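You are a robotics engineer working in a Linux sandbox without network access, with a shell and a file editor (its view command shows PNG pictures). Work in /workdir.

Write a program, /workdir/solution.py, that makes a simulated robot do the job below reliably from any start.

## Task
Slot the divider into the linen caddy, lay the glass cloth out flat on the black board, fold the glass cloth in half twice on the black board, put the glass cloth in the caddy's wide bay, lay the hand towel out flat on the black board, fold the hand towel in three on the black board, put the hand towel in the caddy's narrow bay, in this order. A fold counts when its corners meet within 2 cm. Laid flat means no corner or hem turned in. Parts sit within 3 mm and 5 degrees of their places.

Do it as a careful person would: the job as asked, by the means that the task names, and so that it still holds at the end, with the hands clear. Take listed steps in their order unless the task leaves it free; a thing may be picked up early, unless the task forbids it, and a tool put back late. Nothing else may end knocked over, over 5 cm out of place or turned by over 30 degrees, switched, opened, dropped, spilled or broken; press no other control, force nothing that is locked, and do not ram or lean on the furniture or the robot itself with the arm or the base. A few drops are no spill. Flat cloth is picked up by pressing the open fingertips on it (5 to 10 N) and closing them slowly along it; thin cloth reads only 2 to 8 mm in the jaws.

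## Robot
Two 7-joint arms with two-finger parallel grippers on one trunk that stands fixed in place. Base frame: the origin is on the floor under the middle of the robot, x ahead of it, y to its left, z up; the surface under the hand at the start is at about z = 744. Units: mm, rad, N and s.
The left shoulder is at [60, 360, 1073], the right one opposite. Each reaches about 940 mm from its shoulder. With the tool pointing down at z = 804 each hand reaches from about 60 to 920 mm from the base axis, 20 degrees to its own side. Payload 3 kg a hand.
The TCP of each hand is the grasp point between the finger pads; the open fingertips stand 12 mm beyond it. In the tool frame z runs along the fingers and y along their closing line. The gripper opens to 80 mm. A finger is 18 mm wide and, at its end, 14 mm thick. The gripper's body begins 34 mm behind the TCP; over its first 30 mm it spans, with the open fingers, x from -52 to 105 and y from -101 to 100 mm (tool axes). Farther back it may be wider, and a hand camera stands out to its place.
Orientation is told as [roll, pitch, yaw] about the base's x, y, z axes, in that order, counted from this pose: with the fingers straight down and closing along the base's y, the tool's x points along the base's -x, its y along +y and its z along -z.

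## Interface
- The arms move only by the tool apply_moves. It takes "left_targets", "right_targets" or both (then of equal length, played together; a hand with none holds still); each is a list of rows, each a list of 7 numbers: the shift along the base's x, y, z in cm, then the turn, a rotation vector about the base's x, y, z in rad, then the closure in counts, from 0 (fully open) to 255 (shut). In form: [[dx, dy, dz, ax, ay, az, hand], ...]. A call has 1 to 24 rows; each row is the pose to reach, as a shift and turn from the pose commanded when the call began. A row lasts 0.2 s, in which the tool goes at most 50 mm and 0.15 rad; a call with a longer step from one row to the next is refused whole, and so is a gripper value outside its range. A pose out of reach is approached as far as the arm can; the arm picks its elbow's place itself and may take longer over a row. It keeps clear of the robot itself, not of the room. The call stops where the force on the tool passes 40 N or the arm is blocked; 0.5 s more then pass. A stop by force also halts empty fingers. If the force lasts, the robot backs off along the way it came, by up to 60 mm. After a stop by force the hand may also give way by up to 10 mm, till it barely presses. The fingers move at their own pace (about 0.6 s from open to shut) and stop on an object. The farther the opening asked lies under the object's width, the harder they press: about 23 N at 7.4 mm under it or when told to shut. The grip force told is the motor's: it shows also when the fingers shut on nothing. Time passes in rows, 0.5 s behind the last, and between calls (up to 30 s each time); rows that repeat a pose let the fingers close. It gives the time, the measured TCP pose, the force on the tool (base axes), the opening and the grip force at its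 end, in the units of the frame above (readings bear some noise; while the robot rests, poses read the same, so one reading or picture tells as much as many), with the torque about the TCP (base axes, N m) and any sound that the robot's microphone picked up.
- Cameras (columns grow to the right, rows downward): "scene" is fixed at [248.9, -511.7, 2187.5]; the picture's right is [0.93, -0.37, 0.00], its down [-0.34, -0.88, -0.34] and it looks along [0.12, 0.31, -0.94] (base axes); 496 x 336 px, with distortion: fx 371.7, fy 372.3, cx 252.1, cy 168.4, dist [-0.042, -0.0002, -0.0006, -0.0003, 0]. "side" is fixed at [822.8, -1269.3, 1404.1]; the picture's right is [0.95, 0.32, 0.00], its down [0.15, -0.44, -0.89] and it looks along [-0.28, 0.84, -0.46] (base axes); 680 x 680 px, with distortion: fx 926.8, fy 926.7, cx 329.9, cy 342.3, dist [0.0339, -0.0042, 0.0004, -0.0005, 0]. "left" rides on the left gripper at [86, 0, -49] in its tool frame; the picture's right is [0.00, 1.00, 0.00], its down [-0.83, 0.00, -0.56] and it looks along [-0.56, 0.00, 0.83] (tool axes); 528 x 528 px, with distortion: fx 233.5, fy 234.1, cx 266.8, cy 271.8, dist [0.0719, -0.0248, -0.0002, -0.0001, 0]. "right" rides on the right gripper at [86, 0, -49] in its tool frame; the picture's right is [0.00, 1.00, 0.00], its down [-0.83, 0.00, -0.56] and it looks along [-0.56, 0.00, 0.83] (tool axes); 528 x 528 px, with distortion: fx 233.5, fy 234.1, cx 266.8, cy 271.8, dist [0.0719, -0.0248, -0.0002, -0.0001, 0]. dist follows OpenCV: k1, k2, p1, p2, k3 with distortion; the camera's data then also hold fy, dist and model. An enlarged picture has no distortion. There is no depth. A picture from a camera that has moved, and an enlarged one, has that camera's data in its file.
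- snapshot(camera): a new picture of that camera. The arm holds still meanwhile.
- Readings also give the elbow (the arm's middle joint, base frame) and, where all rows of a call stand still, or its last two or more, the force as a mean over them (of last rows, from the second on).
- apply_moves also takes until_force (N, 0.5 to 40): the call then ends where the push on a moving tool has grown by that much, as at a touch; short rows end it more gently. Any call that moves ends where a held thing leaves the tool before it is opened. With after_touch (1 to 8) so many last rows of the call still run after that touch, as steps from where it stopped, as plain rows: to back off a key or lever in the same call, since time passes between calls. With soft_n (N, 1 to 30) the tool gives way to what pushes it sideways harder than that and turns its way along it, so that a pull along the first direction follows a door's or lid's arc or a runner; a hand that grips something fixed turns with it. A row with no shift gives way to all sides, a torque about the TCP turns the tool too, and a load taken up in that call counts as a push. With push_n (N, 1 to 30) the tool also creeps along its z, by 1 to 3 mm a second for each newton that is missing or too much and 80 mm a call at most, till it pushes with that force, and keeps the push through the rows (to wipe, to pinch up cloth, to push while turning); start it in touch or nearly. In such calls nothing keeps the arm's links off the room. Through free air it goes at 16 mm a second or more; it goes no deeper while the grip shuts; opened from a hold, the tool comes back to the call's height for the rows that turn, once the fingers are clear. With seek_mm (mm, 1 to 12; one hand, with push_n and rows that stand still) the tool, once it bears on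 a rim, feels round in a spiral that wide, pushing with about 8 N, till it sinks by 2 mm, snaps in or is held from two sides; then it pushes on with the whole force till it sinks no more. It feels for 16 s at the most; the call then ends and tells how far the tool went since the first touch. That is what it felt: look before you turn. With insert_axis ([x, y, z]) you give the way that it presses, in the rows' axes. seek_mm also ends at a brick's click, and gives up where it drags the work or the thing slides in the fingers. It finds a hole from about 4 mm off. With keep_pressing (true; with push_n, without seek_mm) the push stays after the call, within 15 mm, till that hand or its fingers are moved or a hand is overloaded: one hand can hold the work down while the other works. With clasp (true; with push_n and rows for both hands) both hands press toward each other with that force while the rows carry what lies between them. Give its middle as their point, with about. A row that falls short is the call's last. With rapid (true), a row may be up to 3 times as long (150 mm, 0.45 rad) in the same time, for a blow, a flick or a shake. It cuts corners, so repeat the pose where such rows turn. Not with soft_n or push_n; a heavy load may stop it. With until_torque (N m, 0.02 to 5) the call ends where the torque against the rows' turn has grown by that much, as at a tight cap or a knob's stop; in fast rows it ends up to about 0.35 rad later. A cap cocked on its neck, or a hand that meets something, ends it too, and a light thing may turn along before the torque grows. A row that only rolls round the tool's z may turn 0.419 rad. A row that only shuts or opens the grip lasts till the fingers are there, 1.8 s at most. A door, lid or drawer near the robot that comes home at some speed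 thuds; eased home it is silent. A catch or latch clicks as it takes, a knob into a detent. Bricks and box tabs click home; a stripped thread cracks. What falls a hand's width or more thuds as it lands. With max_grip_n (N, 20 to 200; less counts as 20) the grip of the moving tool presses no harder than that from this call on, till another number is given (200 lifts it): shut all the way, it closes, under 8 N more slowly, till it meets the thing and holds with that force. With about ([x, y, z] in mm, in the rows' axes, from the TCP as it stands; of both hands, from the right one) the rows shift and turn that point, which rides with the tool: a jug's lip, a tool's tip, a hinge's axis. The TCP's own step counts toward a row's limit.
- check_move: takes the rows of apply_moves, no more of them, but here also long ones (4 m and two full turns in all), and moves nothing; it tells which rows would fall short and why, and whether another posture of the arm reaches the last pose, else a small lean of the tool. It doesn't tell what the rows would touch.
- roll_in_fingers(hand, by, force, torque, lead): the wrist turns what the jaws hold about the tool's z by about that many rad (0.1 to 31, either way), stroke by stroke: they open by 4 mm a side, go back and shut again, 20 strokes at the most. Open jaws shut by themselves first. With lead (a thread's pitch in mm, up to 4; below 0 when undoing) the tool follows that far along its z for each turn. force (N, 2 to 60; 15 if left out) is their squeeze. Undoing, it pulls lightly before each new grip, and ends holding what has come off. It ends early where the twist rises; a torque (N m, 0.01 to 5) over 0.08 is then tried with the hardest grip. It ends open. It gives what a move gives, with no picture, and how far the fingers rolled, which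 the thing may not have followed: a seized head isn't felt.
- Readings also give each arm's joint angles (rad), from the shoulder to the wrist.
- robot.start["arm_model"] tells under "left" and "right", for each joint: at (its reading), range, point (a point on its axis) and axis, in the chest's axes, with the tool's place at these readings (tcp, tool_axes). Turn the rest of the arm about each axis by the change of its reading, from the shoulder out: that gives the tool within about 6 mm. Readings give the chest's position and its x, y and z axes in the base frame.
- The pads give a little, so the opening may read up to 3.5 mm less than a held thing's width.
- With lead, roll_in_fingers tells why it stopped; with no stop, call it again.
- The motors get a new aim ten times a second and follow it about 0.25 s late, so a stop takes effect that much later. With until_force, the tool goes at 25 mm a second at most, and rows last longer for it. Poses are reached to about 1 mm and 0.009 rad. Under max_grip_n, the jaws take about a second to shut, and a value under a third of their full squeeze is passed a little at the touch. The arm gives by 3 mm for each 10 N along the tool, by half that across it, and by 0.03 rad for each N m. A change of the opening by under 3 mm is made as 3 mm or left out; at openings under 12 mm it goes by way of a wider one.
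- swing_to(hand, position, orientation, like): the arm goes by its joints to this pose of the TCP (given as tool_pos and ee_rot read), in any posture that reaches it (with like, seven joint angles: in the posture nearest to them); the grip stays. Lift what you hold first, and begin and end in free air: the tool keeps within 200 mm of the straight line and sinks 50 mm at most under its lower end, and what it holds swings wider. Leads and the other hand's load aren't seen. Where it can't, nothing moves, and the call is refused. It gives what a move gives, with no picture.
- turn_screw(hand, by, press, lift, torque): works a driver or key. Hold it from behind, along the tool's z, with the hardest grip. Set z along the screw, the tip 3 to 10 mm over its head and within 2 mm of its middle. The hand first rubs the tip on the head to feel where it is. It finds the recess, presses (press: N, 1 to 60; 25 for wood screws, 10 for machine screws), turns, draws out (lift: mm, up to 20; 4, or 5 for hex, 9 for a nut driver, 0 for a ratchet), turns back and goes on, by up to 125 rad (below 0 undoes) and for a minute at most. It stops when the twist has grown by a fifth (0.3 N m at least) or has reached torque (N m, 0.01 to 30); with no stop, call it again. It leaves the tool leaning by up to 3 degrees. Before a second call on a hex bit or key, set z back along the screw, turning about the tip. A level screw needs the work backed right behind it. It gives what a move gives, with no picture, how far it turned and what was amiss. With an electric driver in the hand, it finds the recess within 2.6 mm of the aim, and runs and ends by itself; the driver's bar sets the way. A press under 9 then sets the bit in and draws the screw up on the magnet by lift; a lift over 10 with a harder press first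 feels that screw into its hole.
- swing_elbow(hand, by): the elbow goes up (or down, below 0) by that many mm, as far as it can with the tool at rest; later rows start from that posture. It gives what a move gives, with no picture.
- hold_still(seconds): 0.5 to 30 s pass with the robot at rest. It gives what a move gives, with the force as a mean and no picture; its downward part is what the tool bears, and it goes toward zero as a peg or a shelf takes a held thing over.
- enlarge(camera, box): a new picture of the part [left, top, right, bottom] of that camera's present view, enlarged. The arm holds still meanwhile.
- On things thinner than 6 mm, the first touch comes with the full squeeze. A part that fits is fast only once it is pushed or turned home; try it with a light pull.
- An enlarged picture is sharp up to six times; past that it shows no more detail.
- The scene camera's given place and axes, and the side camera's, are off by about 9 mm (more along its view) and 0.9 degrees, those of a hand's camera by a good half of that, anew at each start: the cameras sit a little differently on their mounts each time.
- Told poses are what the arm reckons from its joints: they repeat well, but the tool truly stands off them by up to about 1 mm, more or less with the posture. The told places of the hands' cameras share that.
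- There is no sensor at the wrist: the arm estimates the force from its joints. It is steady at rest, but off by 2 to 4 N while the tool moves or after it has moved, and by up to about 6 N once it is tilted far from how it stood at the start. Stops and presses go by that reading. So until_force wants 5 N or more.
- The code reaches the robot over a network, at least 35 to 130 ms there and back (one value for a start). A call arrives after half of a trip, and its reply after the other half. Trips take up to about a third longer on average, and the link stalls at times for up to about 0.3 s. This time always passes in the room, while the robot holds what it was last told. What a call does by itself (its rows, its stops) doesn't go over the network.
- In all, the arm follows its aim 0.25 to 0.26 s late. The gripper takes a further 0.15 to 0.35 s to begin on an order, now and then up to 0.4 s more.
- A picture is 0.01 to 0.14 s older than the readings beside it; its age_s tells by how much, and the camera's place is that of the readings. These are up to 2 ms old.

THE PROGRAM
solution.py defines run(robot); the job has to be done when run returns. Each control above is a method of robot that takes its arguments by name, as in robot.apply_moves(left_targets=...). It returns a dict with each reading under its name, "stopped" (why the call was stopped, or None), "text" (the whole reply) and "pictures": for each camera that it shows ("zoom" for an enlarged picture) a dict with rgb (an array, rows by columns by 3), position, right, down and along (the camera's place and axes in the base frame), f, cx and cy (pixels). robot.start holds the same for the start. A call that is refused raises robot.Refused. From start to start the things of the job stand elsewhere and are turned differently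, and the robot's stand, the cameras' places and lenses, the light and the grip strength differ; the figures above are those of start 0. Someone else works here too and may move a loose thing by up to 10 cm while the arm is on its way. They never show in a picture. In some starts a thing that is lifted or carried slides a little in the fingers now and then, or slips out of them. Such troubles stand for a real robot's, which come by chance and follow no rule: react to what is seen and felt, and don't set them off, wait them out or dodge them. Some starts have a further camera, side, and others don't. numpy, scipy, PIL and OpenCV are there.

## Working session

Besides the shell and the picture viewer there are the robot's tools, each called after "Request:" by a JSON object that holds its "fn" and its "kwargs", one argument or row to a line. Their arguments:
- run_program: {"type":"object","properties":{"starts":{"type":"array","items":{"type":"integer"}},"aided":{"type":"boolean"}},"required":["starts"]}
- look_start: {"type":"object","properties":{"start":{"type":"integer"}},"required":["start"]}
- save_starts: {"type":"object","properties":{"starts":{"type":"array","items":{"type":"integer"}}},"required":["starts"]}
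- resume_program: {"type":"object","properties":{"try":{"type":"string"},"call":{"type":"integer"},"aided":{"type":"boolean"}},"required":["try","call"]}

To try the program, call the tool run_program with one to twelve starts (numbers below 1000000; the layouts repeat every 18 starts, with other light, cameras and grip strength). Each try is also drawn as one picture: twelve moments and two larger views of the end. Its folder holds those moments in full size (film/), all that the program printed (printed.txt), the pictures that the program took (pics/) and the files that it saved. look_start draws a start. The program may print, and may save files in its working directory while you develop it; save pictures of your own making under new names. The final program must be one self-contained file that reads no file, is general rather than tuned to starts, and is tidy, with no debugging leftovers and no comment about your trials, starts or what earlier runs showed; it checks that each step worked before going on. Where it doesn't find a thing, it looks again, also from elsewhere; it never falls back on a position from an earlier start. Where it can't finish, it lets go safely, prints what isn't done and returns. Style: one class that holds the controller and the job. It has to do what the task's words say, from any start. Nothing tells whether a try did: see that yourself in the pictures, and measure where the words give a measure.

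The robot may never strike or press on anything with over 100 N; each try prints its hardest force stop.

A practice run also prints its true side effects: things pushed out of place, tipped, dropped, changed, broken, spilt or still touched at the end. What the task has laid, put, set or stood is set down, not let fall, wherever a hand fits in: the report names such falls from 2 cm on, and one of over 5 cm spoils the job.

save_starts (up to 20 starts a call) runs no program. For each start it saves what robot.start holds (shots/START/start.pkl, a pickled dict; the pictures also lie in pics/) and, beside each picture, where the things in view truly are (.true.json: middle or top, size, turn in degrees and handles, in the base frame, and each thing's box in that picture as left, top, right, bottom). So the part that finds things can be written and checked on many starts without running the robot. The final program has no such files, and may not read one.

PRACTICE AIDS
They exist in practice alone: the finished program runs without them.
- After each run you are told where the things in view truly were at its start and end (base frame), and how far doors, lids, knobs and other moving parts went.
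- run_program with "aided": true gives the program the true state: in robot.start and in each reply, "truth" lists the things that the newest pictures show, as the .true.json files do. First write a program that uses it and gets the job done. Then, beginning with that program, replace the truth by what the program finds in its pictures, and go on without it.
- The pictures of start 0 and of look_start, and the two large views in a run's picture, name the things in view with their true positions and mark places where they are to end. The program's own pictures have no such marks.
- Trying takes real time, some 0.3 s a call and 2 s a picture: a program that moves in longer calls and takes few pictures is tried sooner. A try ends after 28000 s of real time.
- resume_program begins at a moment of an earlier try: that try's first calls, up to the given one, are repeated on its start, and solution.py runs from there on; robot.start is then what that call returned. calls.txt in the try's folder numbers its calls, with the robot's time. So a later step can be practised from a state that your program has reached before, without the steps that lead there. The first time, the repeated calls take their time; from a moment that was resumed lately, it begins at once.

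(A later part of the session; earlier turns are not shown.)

```bash
cd /workdir && cat src/d_z_divider.py src/e_pinch.py
```

```text
    # ------------------------------------------------------------------ the divider

    def find_divider(self, hand, view):
        """The divider's outline from straight above, and that view; it is sought in a view first, then all over."""
        for place in [None] + [self.table.world((x, y)) for y in (-400, 0, 400) for x in (120, -120)]:
            if place is not None:
                view = self.look(self.hand_for(place), place, 450.0)
            divider = divider_seen(view, self.table, self.caddy, RIM_Z - 20)
            for _ in range(4):
                if divider is None or self.needed_lean(hand, at_height(divider.middle, RIM_Z)) is None:
                    break
                aim, view = divider.middle, self.look_along(hand, divider)
                divider = divider_seen(view, self.table, self.caddy, RIM_Z)
                self.log("divider", divider)
                if divider and divider.size[0] > 220 and np.all(np.abs(divider.local(aim)) < (35, 20)):
                    return divider, view
        raise Trouble("the divider isn't seen within reach")

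    def still_stands(self, hand, divider, looks):
        """Come down close over the divider; False if it has been moved meanwhile."""
        self.go([{hand: self.above(hand, divider, RIM_Z + 42, self.pose(hand).yaw)}], 70.0)
        seen, support = fit_box(self.picture(hand), divider, (10.0, 4.0), looks)
        self.log("close look", divider.local(seen.middle), support.tolist())
        return support[1].max() >= 4 and abs(divider.local(seen.middle)[1]) < 3

    def holds_divider(self, hand, width=DIVIDER_SIZE[1]):
        return self.opening[hand] == 0 and -4.5 < self.width(hand) - width < 3

    def in_caddy(self, divider):
        return self.caddy.outside(divider.world([(x, 0) for x in np.linspace(-130, 130, 9)])).min() < 0

    def lift_clear(self, hand):
        self.move([{hand: Pose(at_height(self.tcp(hand), RIM_Z + DIVIDER_HEIGHT + 10))}], 30.0)

    def take_divider(self, hand, divider, heights):
        """Close the jaws across the divider at ever lower heights till they hold it, and lift it."""
        for z in heights:
            grasp = self.above(hand, divider, z, self.pose(hand).yaw)._replace(opening=divider.size[1] + 28)
            if self.move([{hand: grasp}], 15.0, until_force=15.0):
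                break
            self.grip([hand], [divider.size[1] + 8, 0.0])
            self.log("gripped", self.width(hand), self.state[hand + "_finger_force"], self.force(hand))
            if self.holds_divider(hand, divider.size[1]):
                break
            self.grip([hand], [grasp.opening])
        self.lift_clear(hand)
        return self.holds_divider(hand, divider.size[1])

    def pick_up_fallen(self, hand, divider):
        """Take up a divider that is on its side or askew in the caddy; returns the hand that has it then."""
        flat = divider.size[1] > 2.5 * DIVIDER_SIZE[1]
        width, height = (DIVIDER_HEIGHT, DIVIDER_SIZE[1]) if flat else (DIVIDER_SIZE[1], DIVIDER_HEIGHT)
        passes = flat and not self.in_caddy(divider)
        yaw = self.above(hand, divider, RIM_Z).yaw
        spot = Frame(divider.middle - passes * 0.4 * HANDS_APART * heading(yaw), yaw, np.array([DIVIDER_SIZE[0], width]))
        away = self.caddy.axes[np.argmax(np.abs(self.caddy.local(divider.middle)) - CADDY_SIZE / 2)]
        away = away * np.sign(away @ (divider.middle - self.caddy.middle))
        crowding = 12 - self.caddy.outside(spot.world(UNDERSIDE[:, :2] * (-1, 1))).min()
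        if passes and crowding > 0:
            start = divider._replace(yaw=divider.yaw + np.pi / 2)
            self.slide(start, start._replace(middle=start.middle + (crowding + 8) * away), height)
            return hand
        floors = np.linspace(RIM_Z, CADDY_FLOOR_Z + 4 * flat, 3) if self.in_caddy(divider) else [self.level(spot.middle)]
        self.go([{hand: self.above(hand, spot, RIM_Z + 90, yaw)}], 70.0)
        taken = self.take_divider(hand, spot, [floor + max(height - DIVIDER_BITE, FINGERTIP + 1) for floor in floors])
        return self.pass_divider(hand) if taken and passes else hand

    def pass_divider(self, giver):
        """Pass a divider that is held flat to the other hand, at right angles; returns the hand that has it."""
        def pose(hand, back, opening=None, tilt=np.pi / 4):
            yaw = -SIDE[hand] * np.pi / 2
            lean = lean_toward(heading(0.0) * (tilt if hand == giver else -tilt))
            at = self.shoulder[hand] * (1, 0, 1) + (400, SIDE[hand] * HANDS_APART / 2, -120)
            return Pose(at - back * tool_axes(yaw, lean)[:, 2], yaw, opening, lean)

        taker, edge = OTHER[giver], DIVIDER_HEIGHT / 2 - DIVIDER_BITE
        self.move([{giver: Pose(at_height(self.tcp(giver), TRAVEL_Z))}, {giver: pose(giver, 0, tilt=0.0)}, {giver: pose(giver, 0)}])
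        if self.holds_divider(giver, DIVIDER_HEIGHT):
            self.move([{taker: pose(taker, 130, 80.0)}, {taker: pose(taker, edge)}], 30.0)
            self.grip([taker], [20.0, 0.0])
        if not self.holds_divider(taker):
            self.move([{taker: pose(taker, 130, 80.0)}, {taker: self.rest_pose(taker)}])
            return giver
        self.grip([giver], [80.0])
        self.move([{giver: pose(giver, 130)}, {giver: self.rest_pose(giver)}])
        return taker

    def put_divider_down(self, hand):
        """Set a held divider down on the board, which also levels it."""
        spot = Frame(self.board.world((-90, 45 * SIDE[hand])), self.board.yaw + np.pi / 2, DIVIDER_SIZE)
        over = self.above(hand, spot, RIM_Z + DIVIDER_HEIGHT + 45)._replace(opening=0.0)
        self.move([{hand: Pose(at_height(self.tcp(hand), over.at[2]))}, {hand: over}], 30.0)
        if self.holds(hand):
            drop = DIVIDER_HEIGHT - DIVIDER_BITE - 12 if self.holds_divider(hand) else FINGERTIP
            self.move([{hand: Pose(at_height(self.tcp(hand), BOARD_Z + drop))}], 5.0, until_force=8.0)
        self.grip([hand], [self.width(hand) + 8, min(self.width(hand) + 38, 80.0)])

    def caddy_unmoved(self, hand):
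        """Whether the caddy's edges, in both directions, are still seen where they were."""
        view = self.picture(hand)
        view.last_row = PALM_ROW
        fitting = np.zeros(2)
        for pixels, z, axis, sign in box_edges(view, self.caddy, 14.0, CADDY_LOOKS):
            fitting[axis] += len(pixels)
        self.log("hover look", fitting)
        return fitting.min() >= 2

    def lower_divider(self, hand):
        """Dip one end into its slot, slide it against the wall, level the divider and lower it; True once down."""
        slot = Frame(self.caddy.world((0, self.slot)), self.caddy.yaw, DIVIDER_SIZE)
        yaw = self.above(hand, slot, RIM_Z + 60).yaw
        ahead = heading(yaw)
        wall = slot.middle - (CADDY_SIZE[0] / 2 - CADDY_WALL) * ahead
        heel = np.array([DIVIDER_SIZE[0] / 2, 0.0, DIVIDER_HEIGHT - DIVIDER_BITE - 12])

        def stages(*steps):
            return [{hand: Pose(at_height(wall + play * ahead, z) - tool_axes(yaw, lean_toward(tilt * ahead)) @ heel,
                                yaw, None, lean_toward(tilt * ahead))} for play, z, tilt in steps]

        if (self.move(stages((5, RIM_Z + 32, 0.0), (5, RIM_Z + 20, 0.07))) or not self.caddy_unmoved(hand)
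                or self.move(stages((5, RIM_Z, 0.07)), 4.0, until_force=8.0)
                or self.move(stages((-5, RIM_Z, 0.07), (-5, RIM_Z, 0.06), (-4.2, RIM_Z, 0.05), (-4, RIM_Z, 0.035),
                                    (-4, RIM_Z, 0.02), (-4, RIM_Z, 0.0)), 2.5, until_force=12.0)):
            return False
        self.move(stages((-4, RIM_Z - 15, 0.0), (1.5, CADDY_FLOOR_Z + 16, 0.0)), 5.0, until_force=15.0)
        self.grip([hand], [0.0] * 5, push_n=8.0)
        self.log("lowered", self.tcp(hand), self.force(hand))
        return self.tcp(hand)[2] < CADDY_FLOOR_Z + DIVIDER_HEIGHT

    def is_seated(self, hand, divider):
        """Whether the divider is seen in line with its slot, and its top is felt as low as it can go."""
        ends = self.caddy.local(divider.world([(x * DIVIDER_SIZE[0] / 2, 0) for x in (-1, 1)]))
        if divider.size[1] > 2 * DIVIDER_SIZE[1] or np.abs(ends[:, 1] - self.slot).max() > 7:
            return False
        top = CADDY_FLOOR_Z + DIVIDER_HEIGHT + FINGERTIP
        over = self.above(hand, divider, top + 60)._replace(opening=0.0)
        self.go([{hand: over}], 70.0)
        self.move([{hand: Pose(at_height(over.at, top + 3))}], 5.0, until_force=7.0)
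        self.grip([hand], [0.0] * 6, push_n=9.0)
        seated = abs(self.tcp(hand)[2] - top) < 3
        self.log("pressed", self.tcp(hand)[2] - top, self.force(hand), ends[:, 1])
        self.move([{hand: over}])
        return seated

    def fit_divider(self):
        for attempt in range(14):
            view = self.find_caddy()
            self.slot = self.slot or SLOT_OFFSET * slot_side(view, self.caddy)
            hand = self.hand_for(self.caddy.middle)
            divider, view = self.find_divider(hand, view)
            if self.is_seated(hand, divider):
                return
            if self.in_caddy(divider) or divider.size[1] > 2.5 * DIVIDER_SIZE[1]:
                hand = self.pick_up_fallen(hand, divider)
            else:
                top = DIVIDER_HEIGHT + self.level(divider.middle)
                looks = DIVIDER_LOOKS._replace(top=top)
                divider, support = fit_box(view, divider._replace(size=DIVIDER_SIZE), (25.0, 20.0, 6.0), looks)
                self.log("stands", divider, support.tolist())
                if (support[0].max() >= 2 and support[1].max() >= 8 and self.still_stands(hand, divider, looks)
                        and self.take_divider(hand, divider, [top - DIVIDER_BITE]) and self.lower_divider(hand)):
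                    self.grip([hand], [40.0])
            if self.holds(hand):
                self.put_divider_down(hand)
        raise Trouble("the divider would not go into its slot")

    # ------------------------------------------------------------------ pinching cloth

    def surface(self, nip):
        """The height of what lies under the higher of the two fingers."""
        return self.level(nip.fingers(), 9.0)

    def nips(self, cloth, outline, tip, toward=(0.0, 0.0)):
        """The ways to pinch a tip of the cloth; toward is where the other hand will hold it."""
        inward = unit(tip.edges[0] + tip.edges[1])
        nips = []
        if tip.square > 0.4:
            for along, across in (tip.edges, tip.edges[::-1]):
                nip = Nip.at_edge(tip.at + (HEM_INSET + tip.blunt) * along, across, cloth.bite + 5 * tip.misses, cloth.layer)
                nips.append(nip._replace(cost=0.7 * tip.misses))
        for skew in (0.0, 0.4, -0.4, 0.8, -0.8):
            closing = heading(angle_of(inward) + np.pi / 2 + skew)
            cost = 0.5 * abs(skew) + 2.0 * (tip.square > 0.4)
            for depth in (32.0, 24.0):
                low, high = outline.span(tip.at + depth * inward, closing)
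                if high - low < 68:
                    at = tip.at + depth * inward + (low + high) / 2 * closing
                    nips.append(Nip(at, closing, min(high - low + 24, 80.0), 0.0, cost + 0.5 * tip.misses, True))
                    break
            if high - low > 50:
                nips.append(Nip(tip.at + 36 * inward, closing, 54.0, 0.0, cost + 0.3))
        for nip in nips:
            crowded = self.heap is not None and self.heap.outside(nip.fingers()).min() < 25
            stepped = self.board.outside(nip.fingers()).prod() < 0
            yield nip._replace(cost=nip.cost + 8.0 * crowded + 1.2 * stepped + 0.7 * (nip.closing @ toward) ** 2)

    def pinch_stances(self, nips, thickness):
        """Every set of poses in which the hands can make these nips, each with how awkward it is."""
        points = {h: at_height(nip.at, self.surface(nip) + thickness) for h, nip in nips.items()}
        dips = {h: lean_toward(nip.dip * nip.closing) for h, nip in nips.items()}
        for yaws in product(*(self.yaws(h, nip.at, angle_of(nip.closing) - np.pi / 2) for h, nip in nips.items())):
            poses = self.stance(points, dict(zip(nips, yaws)), dips)
            if poses:
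                yield sum(nips[h].cost + 2 * np.linalg.norm(poses[h].lean - dips[h]) for h in nips), poses

    def holds(self, hand):
        return self.opening[hand] == 0 and self.width(hand) > 0.45

    @staticmethod
    def over(nips, poses, height):
        """The poses with the open fingertips a height over their nips."""
        return {h: p._replace(at=p.at + (height + 9 * np.linalg.norm(p.lean)) * UP, opening=nips[h].opening)
                for h, p in poses.items()}

    def bear(self, hands, rows=3):
        """Let the fingertips sink till they press on something."""
        for _ in range(5):
            if min(map(self.push, hands)) > 4.5 and min(self.sunk[h] for h in hands) > 0:
                return
            self.apply({h: self.in_place(h, [self.opening[h]] * rows) for h in hands}, push_n=PINCH_PUSH)

    def press(self, nips, poses, slack):
        """Press the open fingertips down, from slack mm over the poses on.

        False if the hands haven't got there; two hands then keep farther apart the next time.
        """
        if self.move([self.over(nips, poses, slack + 12), self.over(nips, poses, slack)], 30.0) == "fell short":
            self.arm_room += 12.0 * (len(poses) > 1)
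            self.log("PRESS FELL SHORT", self.arm_room, self.state["text"][:200])
            self.move([self.shifted(poses, 100 * UP)])
            return False
        self.bear(poses, int(4 + slack / 3))
        return True

    def skimming_tilts(self, nips):
        """Feel how thick the hems are; returns by how much each hand must dip for its finger behind to skim the board."""
        def dip(hand):
            return self.axes(hand)[2, 1] * np.sign(self.axes(hand)[:2, 1] @ nips[hand].closing)

        def level(hand, ahead):
            return fingertips(self.pose(hand))[2] + ahead * dip(hand)

        floors = {h: level(h, -nip.opening / 2 - FINGER) for h, nip in nips.items() if nip.dip}
        if floors:
            self.apply({h: self.in_place(h, [nips[h].opening] * 3, lean_toward((0.2 * nips[h].dip - dip(h)) * nips[h].closing))
                        for h in floors}, push_n=PINCH_PUSH)
            self.bear(floors)
        steps = {h: level(h, nips[h].opening / 2) - floor for h, floor in floors.items()}
        self.log("felt", {h: (round(floors[h] - self.surface(nips[h]), 1), round(steps[h], 1)) for h in steps})
        return {h: (step - SKIM[nips[h].stacked]) / (nips[h].opening + FINGER) - dip(h) for h, step in steps.items()}

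    def pinch(self, nips, poses, slack, lift):
        """Press the open fingertips down, close them along the cloth and lift.

        Fingers that stand on the bare board are eased off it, as they would jam.
        Returns whether every hand holds; if not, all have let go again.
        """
        if not self.press(nips, poses, slack):
            return False
        tilts = self.skimming_tilts(nips)
        eased = {h: [(self.tcp(h) + 0.8 * UP, self.axes(h), gap) for gap in [nip.opening] * 2 + [0.0] * 2]
                 for h, nip in nips.items() if nip.astride}
        if eased:
            self.apply(eased)
        pressed = {h: self.in_place(h, [nip.opening] * 2 + [0.0] * 2, lean_toward(tilts.get(h, 0.0) * nip.closing))
                   for h, nip in nips.items() if not nip.astride}
        if pressed:
            self.apply(pressed, push_n=PINCH_PUSH)
        if max(map(self.width, poses)) > 20:
            self.grip(poses, [0.0])
        self.log("pinched", [(h, nips[h].dip > 0, fingertips(self.pose(h))[2] - self.surface(nips[h]), self.width(h), self.state[h + "_finger_force"], self.force(h)[2]) for h in poses])
        stopped = self.move([self.shifted(poses, lift)])
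        self.log("lifted", [self.width(h) for h in poses])
        if not stopped and all(map(self.holds, poses)):
            return True
        self.put_back(nips, poses)
        return False

    def put_back(self, nips, poses):
        """Lower whatever has been pinched up to where it lay, and let go."""
        if any(map(self.holds, poses)):
            self.move([{h: p._replace(at=p.at + at_height(-4 * nips[h].closing * (nips[h].dip > 0), 5)) for h, p in poses.items()}], 24.0)
        self.let_go(poses)

    def shifted(self, hands, shift):
        """The stage in which hands have moved on by a shift without turning."""
        return {h: self.pose(h)._replace(at=self.tcp(h) + shift) for h in hands}

    def let_go(self, hands, away=(0.0, 0.0), opening=60.0):
        """Open the fingers and draw them off the cloth; a leaning hand rises as they part."""
        rise = max(abs(self.axes(h)[2, 1]) for h in hands) * opening / 2
        if rise > 3:
            self.grip(hands, [max(map(self.width, hands)) + 14])
            self.move([self.shifted(hands, at_height(0.5 * np.asarray(away), rise))])
        self.grip(hands, [opening])
        self.move([self.shifted(hands, at_height(away, height)) for height in (28, 110)])

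    @staticmethod
    def raised(poses, opening):
        """The poses raised so that the lower finger of a leaning hand keeps the height of the fingertips' middle."""
        return {h: p._replace(at=p.at + abs(tool_axes(p.yaw, p.lean)[2, 1]) * (opening / 2 + FINGER) * UP) for h, p in poses.items()}

    def lay_hem(self, way, tilted, opening, stroked, pressed=False):
        """Let go of a hem that stands upright under both hands, stroke it over forward and, if asked, press it down.

        The fingers open when they are so far ahead and down as tilted says, and go on to stroked.
        """
        def stage(ahead, down):
            poses = self.stance({h: fingertips(pose) + at_height(ahead * way, -down) for h, pose in start.items()},
                                {h: pose.yaw for h, pose in start.items()})
            return self.raised(poses or self.shifted(HANDS, 0.0), opening - 2 * FINGER)

        start = {h: self.pose(h) for h in HANDS}
        self.move([stage(*tilted)], 12.0)
        self.dbg("tilted")
        self.grip(HANDS, [opening])
        self.dbg("opened")
        self.move([stage(*stroked)], 12.0)
        self.dbg("stroked")
        if pressed:
            self.bear(HANDS)
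        self.move([self.shifted(HANDS, height * UP) for height in (28, 110)])

    def smooth(self, places, way, thickness):
        """Pin the cloth with each hand's finger behind, and stroke out with the other whatever is turned back ahead."""
        nips = {h: Nip(at, way, 80.0 - STROKE) for h, at in places.items()}
        poses = self.stance({h: at_height(at, BOARD_Z + thickness) for h, at in places.items()}, {h: self.pose(h).yaw for h in nips},
                            {h: lean_toward((0.02 + 0.005 * thickness) * way) for h in nips})
        if poses and not self.move([self.over(nips, poses, 60)]) and self.press(nips, poses, 2.0):
            self.log("pinned", [(fingertips(self.pose(h))[2] - BOARD_Z, self.force(h)) for h in nips])
            rows = {h: self.in_place(h, np.minimum(np.linspace(80 - STROKE, 100, 10)[1:], 80)) for h in nips}
            self.apply({h: [(at + at_height((gap - nips[h].opening) / 2 * way, 0.0), axes, gap) for at, axes, gap in rows[h]] for h in nips},
                       push_n=PINCH_PUSH)
            self.log("ironed", [(fingertips(self.pose(h))[2] - BOARD_Z, self.force(h), self.width(h)) for h in nips])
            self.move([self.shifted(nips, 100 * UP)])

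    def slide(self, start, goal, thickness):
        """Press on a thing, the fingers along its second side, and slide it from one footprint to another."""
        swing, options = wrap(goal.yaw - start.yaw), []
        for hand in HANDS:
            nips = {hand: Nip(start.middle, start.axes[1], 70.0)}
            for cost, poses in self.pinch_stances(nips, thickness):
                end = self.stance({hand: at_height(goal.middle, fingertips(poses[hand])[2])},
                                  {hand: poses[hand].yaw + swing}, {hand: np.zeros(3)})
                if end:
                    options.append((cost + 2 * np.linalg.norm(end[hand].lean) + 0.05 * abs(end[hand].yaw), hand, nips, poses, end))
        if not options:
            raise Trouble("what has to be slid lies out of reach")
        _, hand, nips, poses, end = min(options, key=lambda option: option[0])
        if not self.travel(self.over(nips, poses, 70)) and self.press(nips, poses, 7.0):
            sunk = (poses[hand].at - self.tcp(hand))[2] + self.sunk[hand]
            self.move([{hand: end[hand]._replace(at=end[hand].at - sunk * UP)}], 20.0, push_n=PINCH_PUSH - 1)
            self.log("slid", fingertips(self.pose(hand)), self.force(hand))
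            self.move([self.shifted([hand], 100 * UP)])
```

```bash
cd /workdir && cat src/f_spread.py
```

```text
    # ------------------------------------------------------------------ spreading

    def room(self, xy, overhang=25.0):
        """How far points are from the caddy, the other cloth and from hanging too far over the table's edge."""
        gaps = [overhang - self.table.outside(xy), self.caddy.outside(xy)]
        return np.min(gaps + [self.heap.outside(xy) - 30] if self.heap else gaps, axis=0)

    def strain(self, hand, xy):
        """How far points on the table lie outside the ring in which a hand works upright."""
        span = np.linalg.norm(xy - self.shoulder[hand][:2], axis=-1)
        return np.maximum(span - 760, 0) + np.maximum(305 - span, 0)

    def pair_strain(self, left, right):
        """The same for both hands at once, and how far each is in the way of the other's arm."""
        total = 0.0
        for hand, own, other in (("left", left, right), ("right", right, left)):
            arm = own - self.shoulder[hand][:2]
            wrist = own - 220 * arm / np.linalg.norm(arm, axis=-1, keepdims=True)
            total += self.strain(hand, own) + 0.5 * np.maximum(190 - np.linalg.norm(other - wrist, axis=-1), 0)
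        return total

    def plan_place(self, depth, width, final):
        """Where to lay a sheet: its first side leads away from the robot, and each hand reaches its two corners.

        A final place has to be on the board; at any other, one of the sheet's ends should suit both hands.
        """
        ticks = np.linspace(-1, 1, 41) * (100 if final else 200)
        middles = self.board.world(np.stack(np.meshgrid(ticks, ticks), -1).reshape(-1, 1, 2))
        best = None
        for turned in np.arange(-14, 17) * 0.05:
            sheet = Frame(np.zeros(2), self.board.yaw + turned, np.array([depth, width]))
            corners = middles + sheet.corners()
            grips = middles + sheet._replace(size=sheet.size - (16, 2 * HEM_INSET)).corners()
            rim = np.concatenate([corners, (corners + np.roll(corners, 1, axis=1)) / 2], axis=1)
            overhang = self.board.outside(corners)
            room = np.concatenate([self.room(rim), self.room(corners[:, ::3] - 60 * sheet.axes[0], np.inf) + 30], axis=1)
            strain = np.concatenate([self.strain("right", grips[:, :2]), self.strain("left", grips[:, 2:])], axis=1)
            cost = ((strain ** 2).sum(axis=1) / 80 + 0.3 * np.maximum(60 - room, 0).max(axis=1)
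                    + 0.03 * np.linalg.norm(middles[:, 0] - self.board.middle, axis=1))
            if final:
                cost += (0.02 * np.maximum(overhang + 35, 0) ** 2 + 10 * np.maximum(overhang + 18, 0)).sum(axis=1)
                cost += 30 * abs(turned - 0.05) + 3 * np.maximum(np.abs(self.board.local(corners[:, ::3])[..., 1]) - 175, 0).sum(axis=1)
            else:
                cost += 0.002 * (np.maximum(overhang + 25, 0) ** 2).sum(axis=1) + 2 * np.maximum(50 - room, 0).sum(axis=1)
                cost += np.min([self.pair_strain(grips[:, a], grips[:, a ^ 1]) for a in range(4)], axis=0) + 8 * abs(turned)
            if best is None or cost.min() < best[0]:
                best = cost.min(), sheet._replace(middle=middles[np.argmin(cost), 0])
        return best[1]

    def plan_trail(self, hand, length):
        """Where one hand starts and ends drawing the cloth out, so that each end comes to lie by one hand."""
        ticks = np.arange(-300, 301, 20.0)
        middles = self.board.world(np.stack(np.meshgrid(ticks, ticks), -1).reshape(-1, 1, 2))
        best = None
        for turned in np.arange(0, 8) * 0.1:
            way = SIDE[hand] * normal_of(heading(self.board.yaw + turned))
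            line = middles + np.linspace(-length / 2, length / 2, 7)[:, None] * way
            start = line[:, 0] - 70 * way
            cost = (self.strain(hand, line[:, -1]) + self.strain(OTHER[hand], line[:, 0])
                    + 3 * np.maximum(np.linalg.norm(start - self.shoulder[hand][:2], axis=1) - 840, 0)
                    + np.maximum(150 - self.room(line), 0).sum(axis=1) / 2 + np.maximum(50 - self.room(start), 0)
                    + 0.2 * np.linalg.norm(middles[:, 0] - self.board.middle, axis=1) + 20 * turned)
            k = np.argmin(cost)
            if best is None or cost[k] < best[0]:
                best = cost[k], start[k], line[k, -1]
        return best[1:]

    def set_down(self, hands, away=(0.0, 0.0)):
        """Let go; what still hangs from the hands is first taken over the board and lowered onto it."""
        if any(self.holds(h) and self.tcp(h)[2] > BOARD_Z + 80 for h in hands):
            shift = at_height(self.board.middle - np.mean([self.tcp(h)[:2] for h in hands], axis=0), 0.0)
            self.move([{h: Pose(self.tcp(h) + shift) for h in hands},
                       {h: Pose(at_height(self.tcp(h) + shift, RIM_Z - 10)) for h in hands}], 35.0)
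        self.let_go(hands, away)

    def trail(self, cloth, hand):
        """Lift the cloth by the tip that a hand holds and draw it out, so that a corner trails; returns where to."""
        length = np.hypot(cloth.long, cloth.short) - 20
        start, end = self.plan_trail(hand, length)
        top, pose = BOARD_Z + length + 20, self.pose(hand)
        twist = np.clip(pose.yaw - self.bearing(hand, pose.at), -1.2, 1.2)
        points = [at_height(0.8 * pose.at[:2] + 0.2 * start, top - 100), at_height(start, top), at_height(start, top - 40),
                  at_height(end + 0.15 * (start - end), BOARD_Z + 70), at_height(end, BOARD_Z + 22)]
        self.move([{hand: Pose(at, self.bearing(hand, at) + twist)} for at in points], 42.0)
        self.set_down([hand], 15 * unit(end - start))
        return end + unit(start - end) * length / 2

    def fetch(self, cloth, outline):
        """Take a cloth out of the caddy by the part that is farthest from its edges and the walls; returns where to."""
        hand, ring = self.hand_for(self.caddy.middle), outline.points.astype(np.float32)
        spots = [bay.world(np.array(share) * (bay.size / 2 - (75, 25))) for bay in map(self.bay, (GLASS_CLOTH, HAND_TOWEL))
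                 for share in product(np.linspace(-1, 1, 7), repeat=2)]
        nips = {hand: Nip(max(spots, key=lambda xy: cv2.pointPolygonTest(ring, xy.tolist(), True)), self.caddy.axes[0], 70.0)}
        for _, poses in sorted(self.pinch_stances(nips, 10.0), key=lambda option: option[0])[:1]:
            if not self.travel(self.over(nips, poses, 90)) and self.pinch(nips, poses, 40.0, 160 * UP):
                return self.trail(cloth, hand)
        return outline.middle

    def clear_heap(self):
        """Slide the waiting cloth to the left if it lies on the board; True if so."""
        overlap = self.board.size[1] / 2 - self.board.local(self.heap.world(self.heap.size / 2 * ROUND))[:, 1].min()
        if overlap > 25:
            start = self.heap._replace(yaw=self.bearing("left", self.heap.middle))
            self.slide(start, start._replace(middle=start.middle + (overlap + 90) * self.board.axes[1]), 12.0)
        return overlap > 25

    def plan_single(self, cloth, outline, tips):
        """How one hand best takes the tip that is likeliest a corner: the tip, its nip and the pose."""
        options = [((0.4 + tip.square + 0.5 * (tip.angle < 1.3) + 0.003 * np.linalg.norm(tip.at - outline.middle))
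                    * np.exp(-0.3 * tip.misses - 0.25 * cost - 0.03 * abs(poses[hand].yaw - self.bearing(hand, tip.at))
                             - 0.002 * self.strain(hand, self.board.middle) - 0.7 * count_near(self.held, tip.at)),
                    [tip], {hand: nip}, poses)
                   for tip in tips for nip in self.nips(cloth, outline, tip) for hand in HANDS
                   for cost, poses in self.pinch_stances({hand: nip}, cloth.layer)]
        if not options:
            raise Trouble("no part of the %s can be pinched" % cloth.name)
        return max(options, key=lambda option: option[0])[1:]

    def held_stance(self, points, yaws):
        """A stance for hands that hold cloth, with yaws as near to the wanted ones as the wrists allow."""
        twists = {h: SIDE[h] * (yaws[h] - self.bearing(h, points[h])) for h in points}
        return self.stance(points, {h: yaws[h] + SIDE[h] * (np.clip(twists[h], YAW_RANGE[0] + 0.05, YAW_RANGE[1] - 0.05) - twists[h])
                                    for h in points})

    def plan_hang(self, poses, stretch, place, low):
        """The stages from two pinches up till the cloth hangs free, those that lay it on a place, and their cost.

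        It is laid along the place's first side, and dragged a little as it touches, which turns its lowest hem out.
        The fingertips end so low over the board.
        """
        first = {h: fingertips(poses[h])[:2] for h in HANDS}
        centre, across = (first["left"] + first["right"]) / 2, first["left"] - first["right"]
        swing = wrap(wrap(place.yaw, np.pi) + np.pi / 2 - angle_of(across))
        drop, end = place.size[0] - HEM_LIP, place.size[0] / 2 - HEM_LIP

        def stage(middle, z, share=1.0):
            half = (np.linalg.norm(across) + share * stretch) / 2 * heading(angle_of(across) + share * swing)
            return self.held_stance({h: at_height(middle + SIDE[h] * half, BOARD_Z + z) for h in HANDS},
                                    {h: poses[h].yaw + share * swing for h in HANDS})

        for drag in (100.0, 75.0, 50.0, 30.0, 10.0):
            touch = end - drop - drag - 10
            start = place.world([(touch - 25, side * place.size[1] / 2) for side in (1, -1)])
            if (start[:, 0].min() > NEAREST_X and all(np.linalg.norm(xy - self.shoulder[h][:2]) > 240 for h, xy in product(HANDS, start))
                    and stage(start.mean(axis=0), drop + 30) and stage(place.world((touch, 0)), drop)):
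                break
        up = [stage(centre + share * (start.mean(axis=0) - centre), rise * (drop + 30), share)
              for share, rise in ((0.0, 0.25), (0.15, 0.65), (0.4, 0.9), (0.7, 1.0), (1.0, 1.0))]
        down = [stage(place.world((x, 0)), z)
                for x, z in ((touch, drop), (touch + 45 + drag, drop - 45), (end - 40, low + 28), (end, low))]
        if not all(up + down):
            return None, None, np.inf
        wrung = max(abs(poses[h].yaw + swing - last[h].yaw) for h in HANDS for last in down)
        return up, down, 1.5 * wrung + 0.3 * abs(swing) + (100 - drag) / 200

    def plan_pair(self, cloth, outline, tips, length, place):
        """How to hang the cloth by two tips that are at most a length apart, and lay it on a place; or None."""
        choices = []
        for left, right in (tips, tips[::-1]):
            across = unit(left.at - right.at)
            if abs(wrap(angle_of(across) - np.pi / 2)) < 2.0:
                choices += [({"left": a, "right": b}, across) for a in self.nips(cloth, outline, left, -across)
                            for b in self.nips(cloth, outline, right, across)]
        slack = np.clip(length - np.linalg.norm(tips[0].at - tips[1].at), 0, 15)
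        best, oblong = None, outline.is_oblong(cloth)
        for nips, across in sorted(choices, key=lambda choice: sum(nip.cost for nip in choice[0].values())):
            if best and sum(nip.cost for nip in nips.values()) > best.cost - 0.3:
                break
            gathered = sum(0.3 * nip.opening * abs(nip.closing @ across) for nip in nips.values())
            ahead = (outline.middle - tips[0].at) @ normal_of(across) < 0
            lays = [(place, ahead or not oblong)] + [(place.facing(place.yaw + np.pi), False)] * int(ahead and oblong)
            for (cost, poses), (lay, flips) in product(self.pinch_stances(nips, cloth.layer), lays):
                cost += self.flipcost * (flips and oblong) + max(60 - self.arm_gap(poses), 0) / 40
                if best is None or cost < best.cost:
                    up, down, awkward = self.plan_hang(poses, slack - gathered, lay, (HEM_FOOT if flips else 4) + 0.7 * cloth.layer)
                    if up and (best is None or cost + awkward < best.cost):
                        best = Hang(cost + awkward, tips, nips, poses, up, down, lay, flips)
        return best

    def hang_out(self, cloth, plan):
        """Lift the cloth by what the two hands hold and lay it down; returns where it is then."""
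        self.move(plan.up)
        if all(map(self.holds, HANDS)):
            self.dbg("taut")
            self.move(plan.down, 34.0)
        holding = [h for h in HANDS if self.holds(h)]
        if len(holding) == 1 and self.tcp(holding[0])[2] > TRAVEL_Z:
            self.move([{OTHER[holding[0]]: self.rest_pose(OTHER[holding[0]])}])
            return self.trail(cloth, holding[0])
        way, again = plan.place.axes[0], min(count_near(self.held, tip.at) for tip in plan.tips)
        self.held = list(plan.place.corners()[1:3]) * (1 + again)
        where = (self.tcp("left") + self.tcp("right"))[:2] / 2 - 0.45 * plan.place.size[0] * way
        self.log("laid", plan.place, [(self.width(h), np.linalg.norm(self.pose(h).lean)) for h in HANDS])
        if self.tcp("left")[2] > RIM_Z or not plan.flips:
            self.set_down(HANDS)
        elif all(abs(self.axes(h)[:2, 1] @ way) > 0.7 for h in HANDS):
            self.lay_hem(way, (12.0, 4.0), 19.0, (33.0, 12.0))
        else:
            self.move([self.shifted(HANDS, at_height(10 * way, -10))])
            self.set_down(HANDS, 12 * way)
        return where if holding else None

    def flat_corners(self, cloth, outline):
        """The cloth's corners if it lies flat with all its corners and hems out, else None."""
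        corners, blunt = outline.corners(self.board.yaw)
        sides = side_lengths(corners)
        errors = sides - np.roll([cloth.long, cloth.short] * 2, int(sides[0] < sides[1]))
        skew = np.linalg.norm(corners[0] - corners[2]) - np.linalg.norm(corners[1] - corners[3])
        self.log("flat?", errors, skew, blunt, outline.strays(corners), outline.area / cloth.long / cloth.short, self.board.outside(outline.points).max())
        if (-16 < errors.min() and errors.max() < 18 and abs(skew) < 20 and blunt < 7 and outline.strays(corners) < 18
                and outline.area > 0.95 * cloth.long * cloth.short):
            return corners
        return None

    def likely_hems(self, cloth, outline, tips):
        """Pairs of tips that a whole, uncovered hem seems to join: (likelihood, the two tips, the hem's length)."""
        oblong = outline.is_oblong(cloth)

        def corner_like(tip):
            least = 0.6 if tip.angle < 1.4 else 0.35 if tip.angle < 1.8 else 0.25 if oblong else 0.08
            return (least + (1 - least) * tip.square) * np.exp(-0.3 * tip.misses)

        for one, two in combinations(tips, 2):
            for length in (cloth.short, cloth.long):
                error = np.linalg.norm(one.at - two.at) - length
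                leeway = 20 if error > 0 else 14 + 24 * (2 - one.square - two.square)
                odds = corner_like(one) * corner_like(two) * np.exp(-(error / leeway) ** 2)
                if odds > 0.02:
                    shown = trace_edge(outline.view, one.at, two.at, BOARD_Z + cloth.layer, 8)[1]
                    odds *= np.exp(-np.sum(~shown) / 6)
                    if odds > (0.02 if oblong else 0.035):
                        yield odds, (one, two), length

    def best_hang(self, cloth, outline, pairs):
        """The most promising way to hang the cloth, of pairs as likely_hems gives them; or None."""
        places, best = {}, (0.0, None)
        for odds, tips, length in sorted(pairs, key=lambda pair: -pair[0]):
            if odds > best[0]:
                if length not in places:
                    places[length] = self.plan_place(cloth.long if length == cloth.short else cloth.short, min(length, cloth.long + 50),
                                                     length == cloth.short)
                plan = self.plan_pair(cloth, outline, tips, length, places[length])
                self.log("option", odds, [t.at for t in tips], length, plan and plan.cost)
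                if plan and odds * np.exp(-0.15 * plan.cost) > best[0]:
                    best = odds * np.exp(-0.15 * plan.cost), plan
        return best[1]

    def spread(self, cloth, near=None):
        """Lay a cloth out flat on the board, where it can be folded; returns its outline and the first fold.

        A heap is drawn out by one tip and then stretched between its two ends, which bares a hem. Hung by the
        corners of a bare hem, the cloth falls open; the last time, that is a short hem.
        """
        shunned, trailed, most_open, stalled = [], False, 0.0, 0
        for attempt in range(self.tries):
            outline = self.find_cloth(cloth, near)
            if self.heap and attempt % 3 == 0 and self.clear_heap():
                continue
            corners = self.flat_corners(cloth, outline)
            tips = [tip._replace(misses=count_near(shunned, tip.at)) for tip in outline.tips(outline.is_oblong(cloth))
                    if self.caddy.outside(tip.at) > 15]
            if not tips or self.caddy.outside(outline.middle) < 0:
                near, trailed, most_open = self.fetch(cloth, outline), True, 0.0
                continue
            self.dbg("look", outline=outline.points, tips=[(t.at, unit(t.edges[0] + t.edges[1]), t.square) for t in tips], cloth=cloth.name)
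            if corners is not None and self.board.outside(outline.points).max() < 0:
                plan = self.plan_fold(cloth, np.roll(corners, np.argmax(side_lengths(corners)), axis=0), 2)
                self.log("first fold", plan and plan.cost)
                if plan:
                    return outline, plan
            share = outline.area / (cloth.long * cloth.short)
            stalled = 0 if share > min(1.05 * most_open, 0.8) else stalled + 1
            most_open = max(most_open, share)
            stale, lengthy = (0.35, 0.15) if outline.is_oblong(cloth) else (0.5, 0.5)
            pairs = [(odds * lengthy ** (length == cloth.long) * stale ** sum(count_near(self.held, tip.at) for tip in pair), pair, length)
                     for odds, pair, length in self.likely_hems(cloth, outline, tips) if stalled < 2]
            if trailed:
                ends = sorted(combinations(tips, 2), key=lambda p: -np.linalg.norm(p[0].at - p[1].at) - 25 * (p[0].square + p[1].square))
                pairs += [(odds, pair, np.hypot(cloth.long, cloth.short)) for odds, pair in zip((0.2, 0.12), ends)]
            hang = self.best_hang(cloth, outline, pairs)
            tried, nips, poses = hang[1:4] if hang else self.plan_single(cloth, outline, tips)
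            self.dbg("pair", nips={h: tuple(n) for h, n in nips.items()})
            if self.travel(self.over(nips, poses, 70)) or not self.pinch(nips, poses, 4.0 if share > 0.7 else 9.0,
                                                                         (30 if hang else 100) * UP):
                shunned, near = shunned + [tip.at for tip in tried], outline.middle
            elif hang:
                shunned, near, trailed = [], self.hang_out(cloth, hang), False
            else:
                shunned, self.held, near, trailed, most_open = [], [], self.trail(cloth, *nips), True, 0.0
        raise Trouble("the %s would not lie flat" % cloth.name)
```

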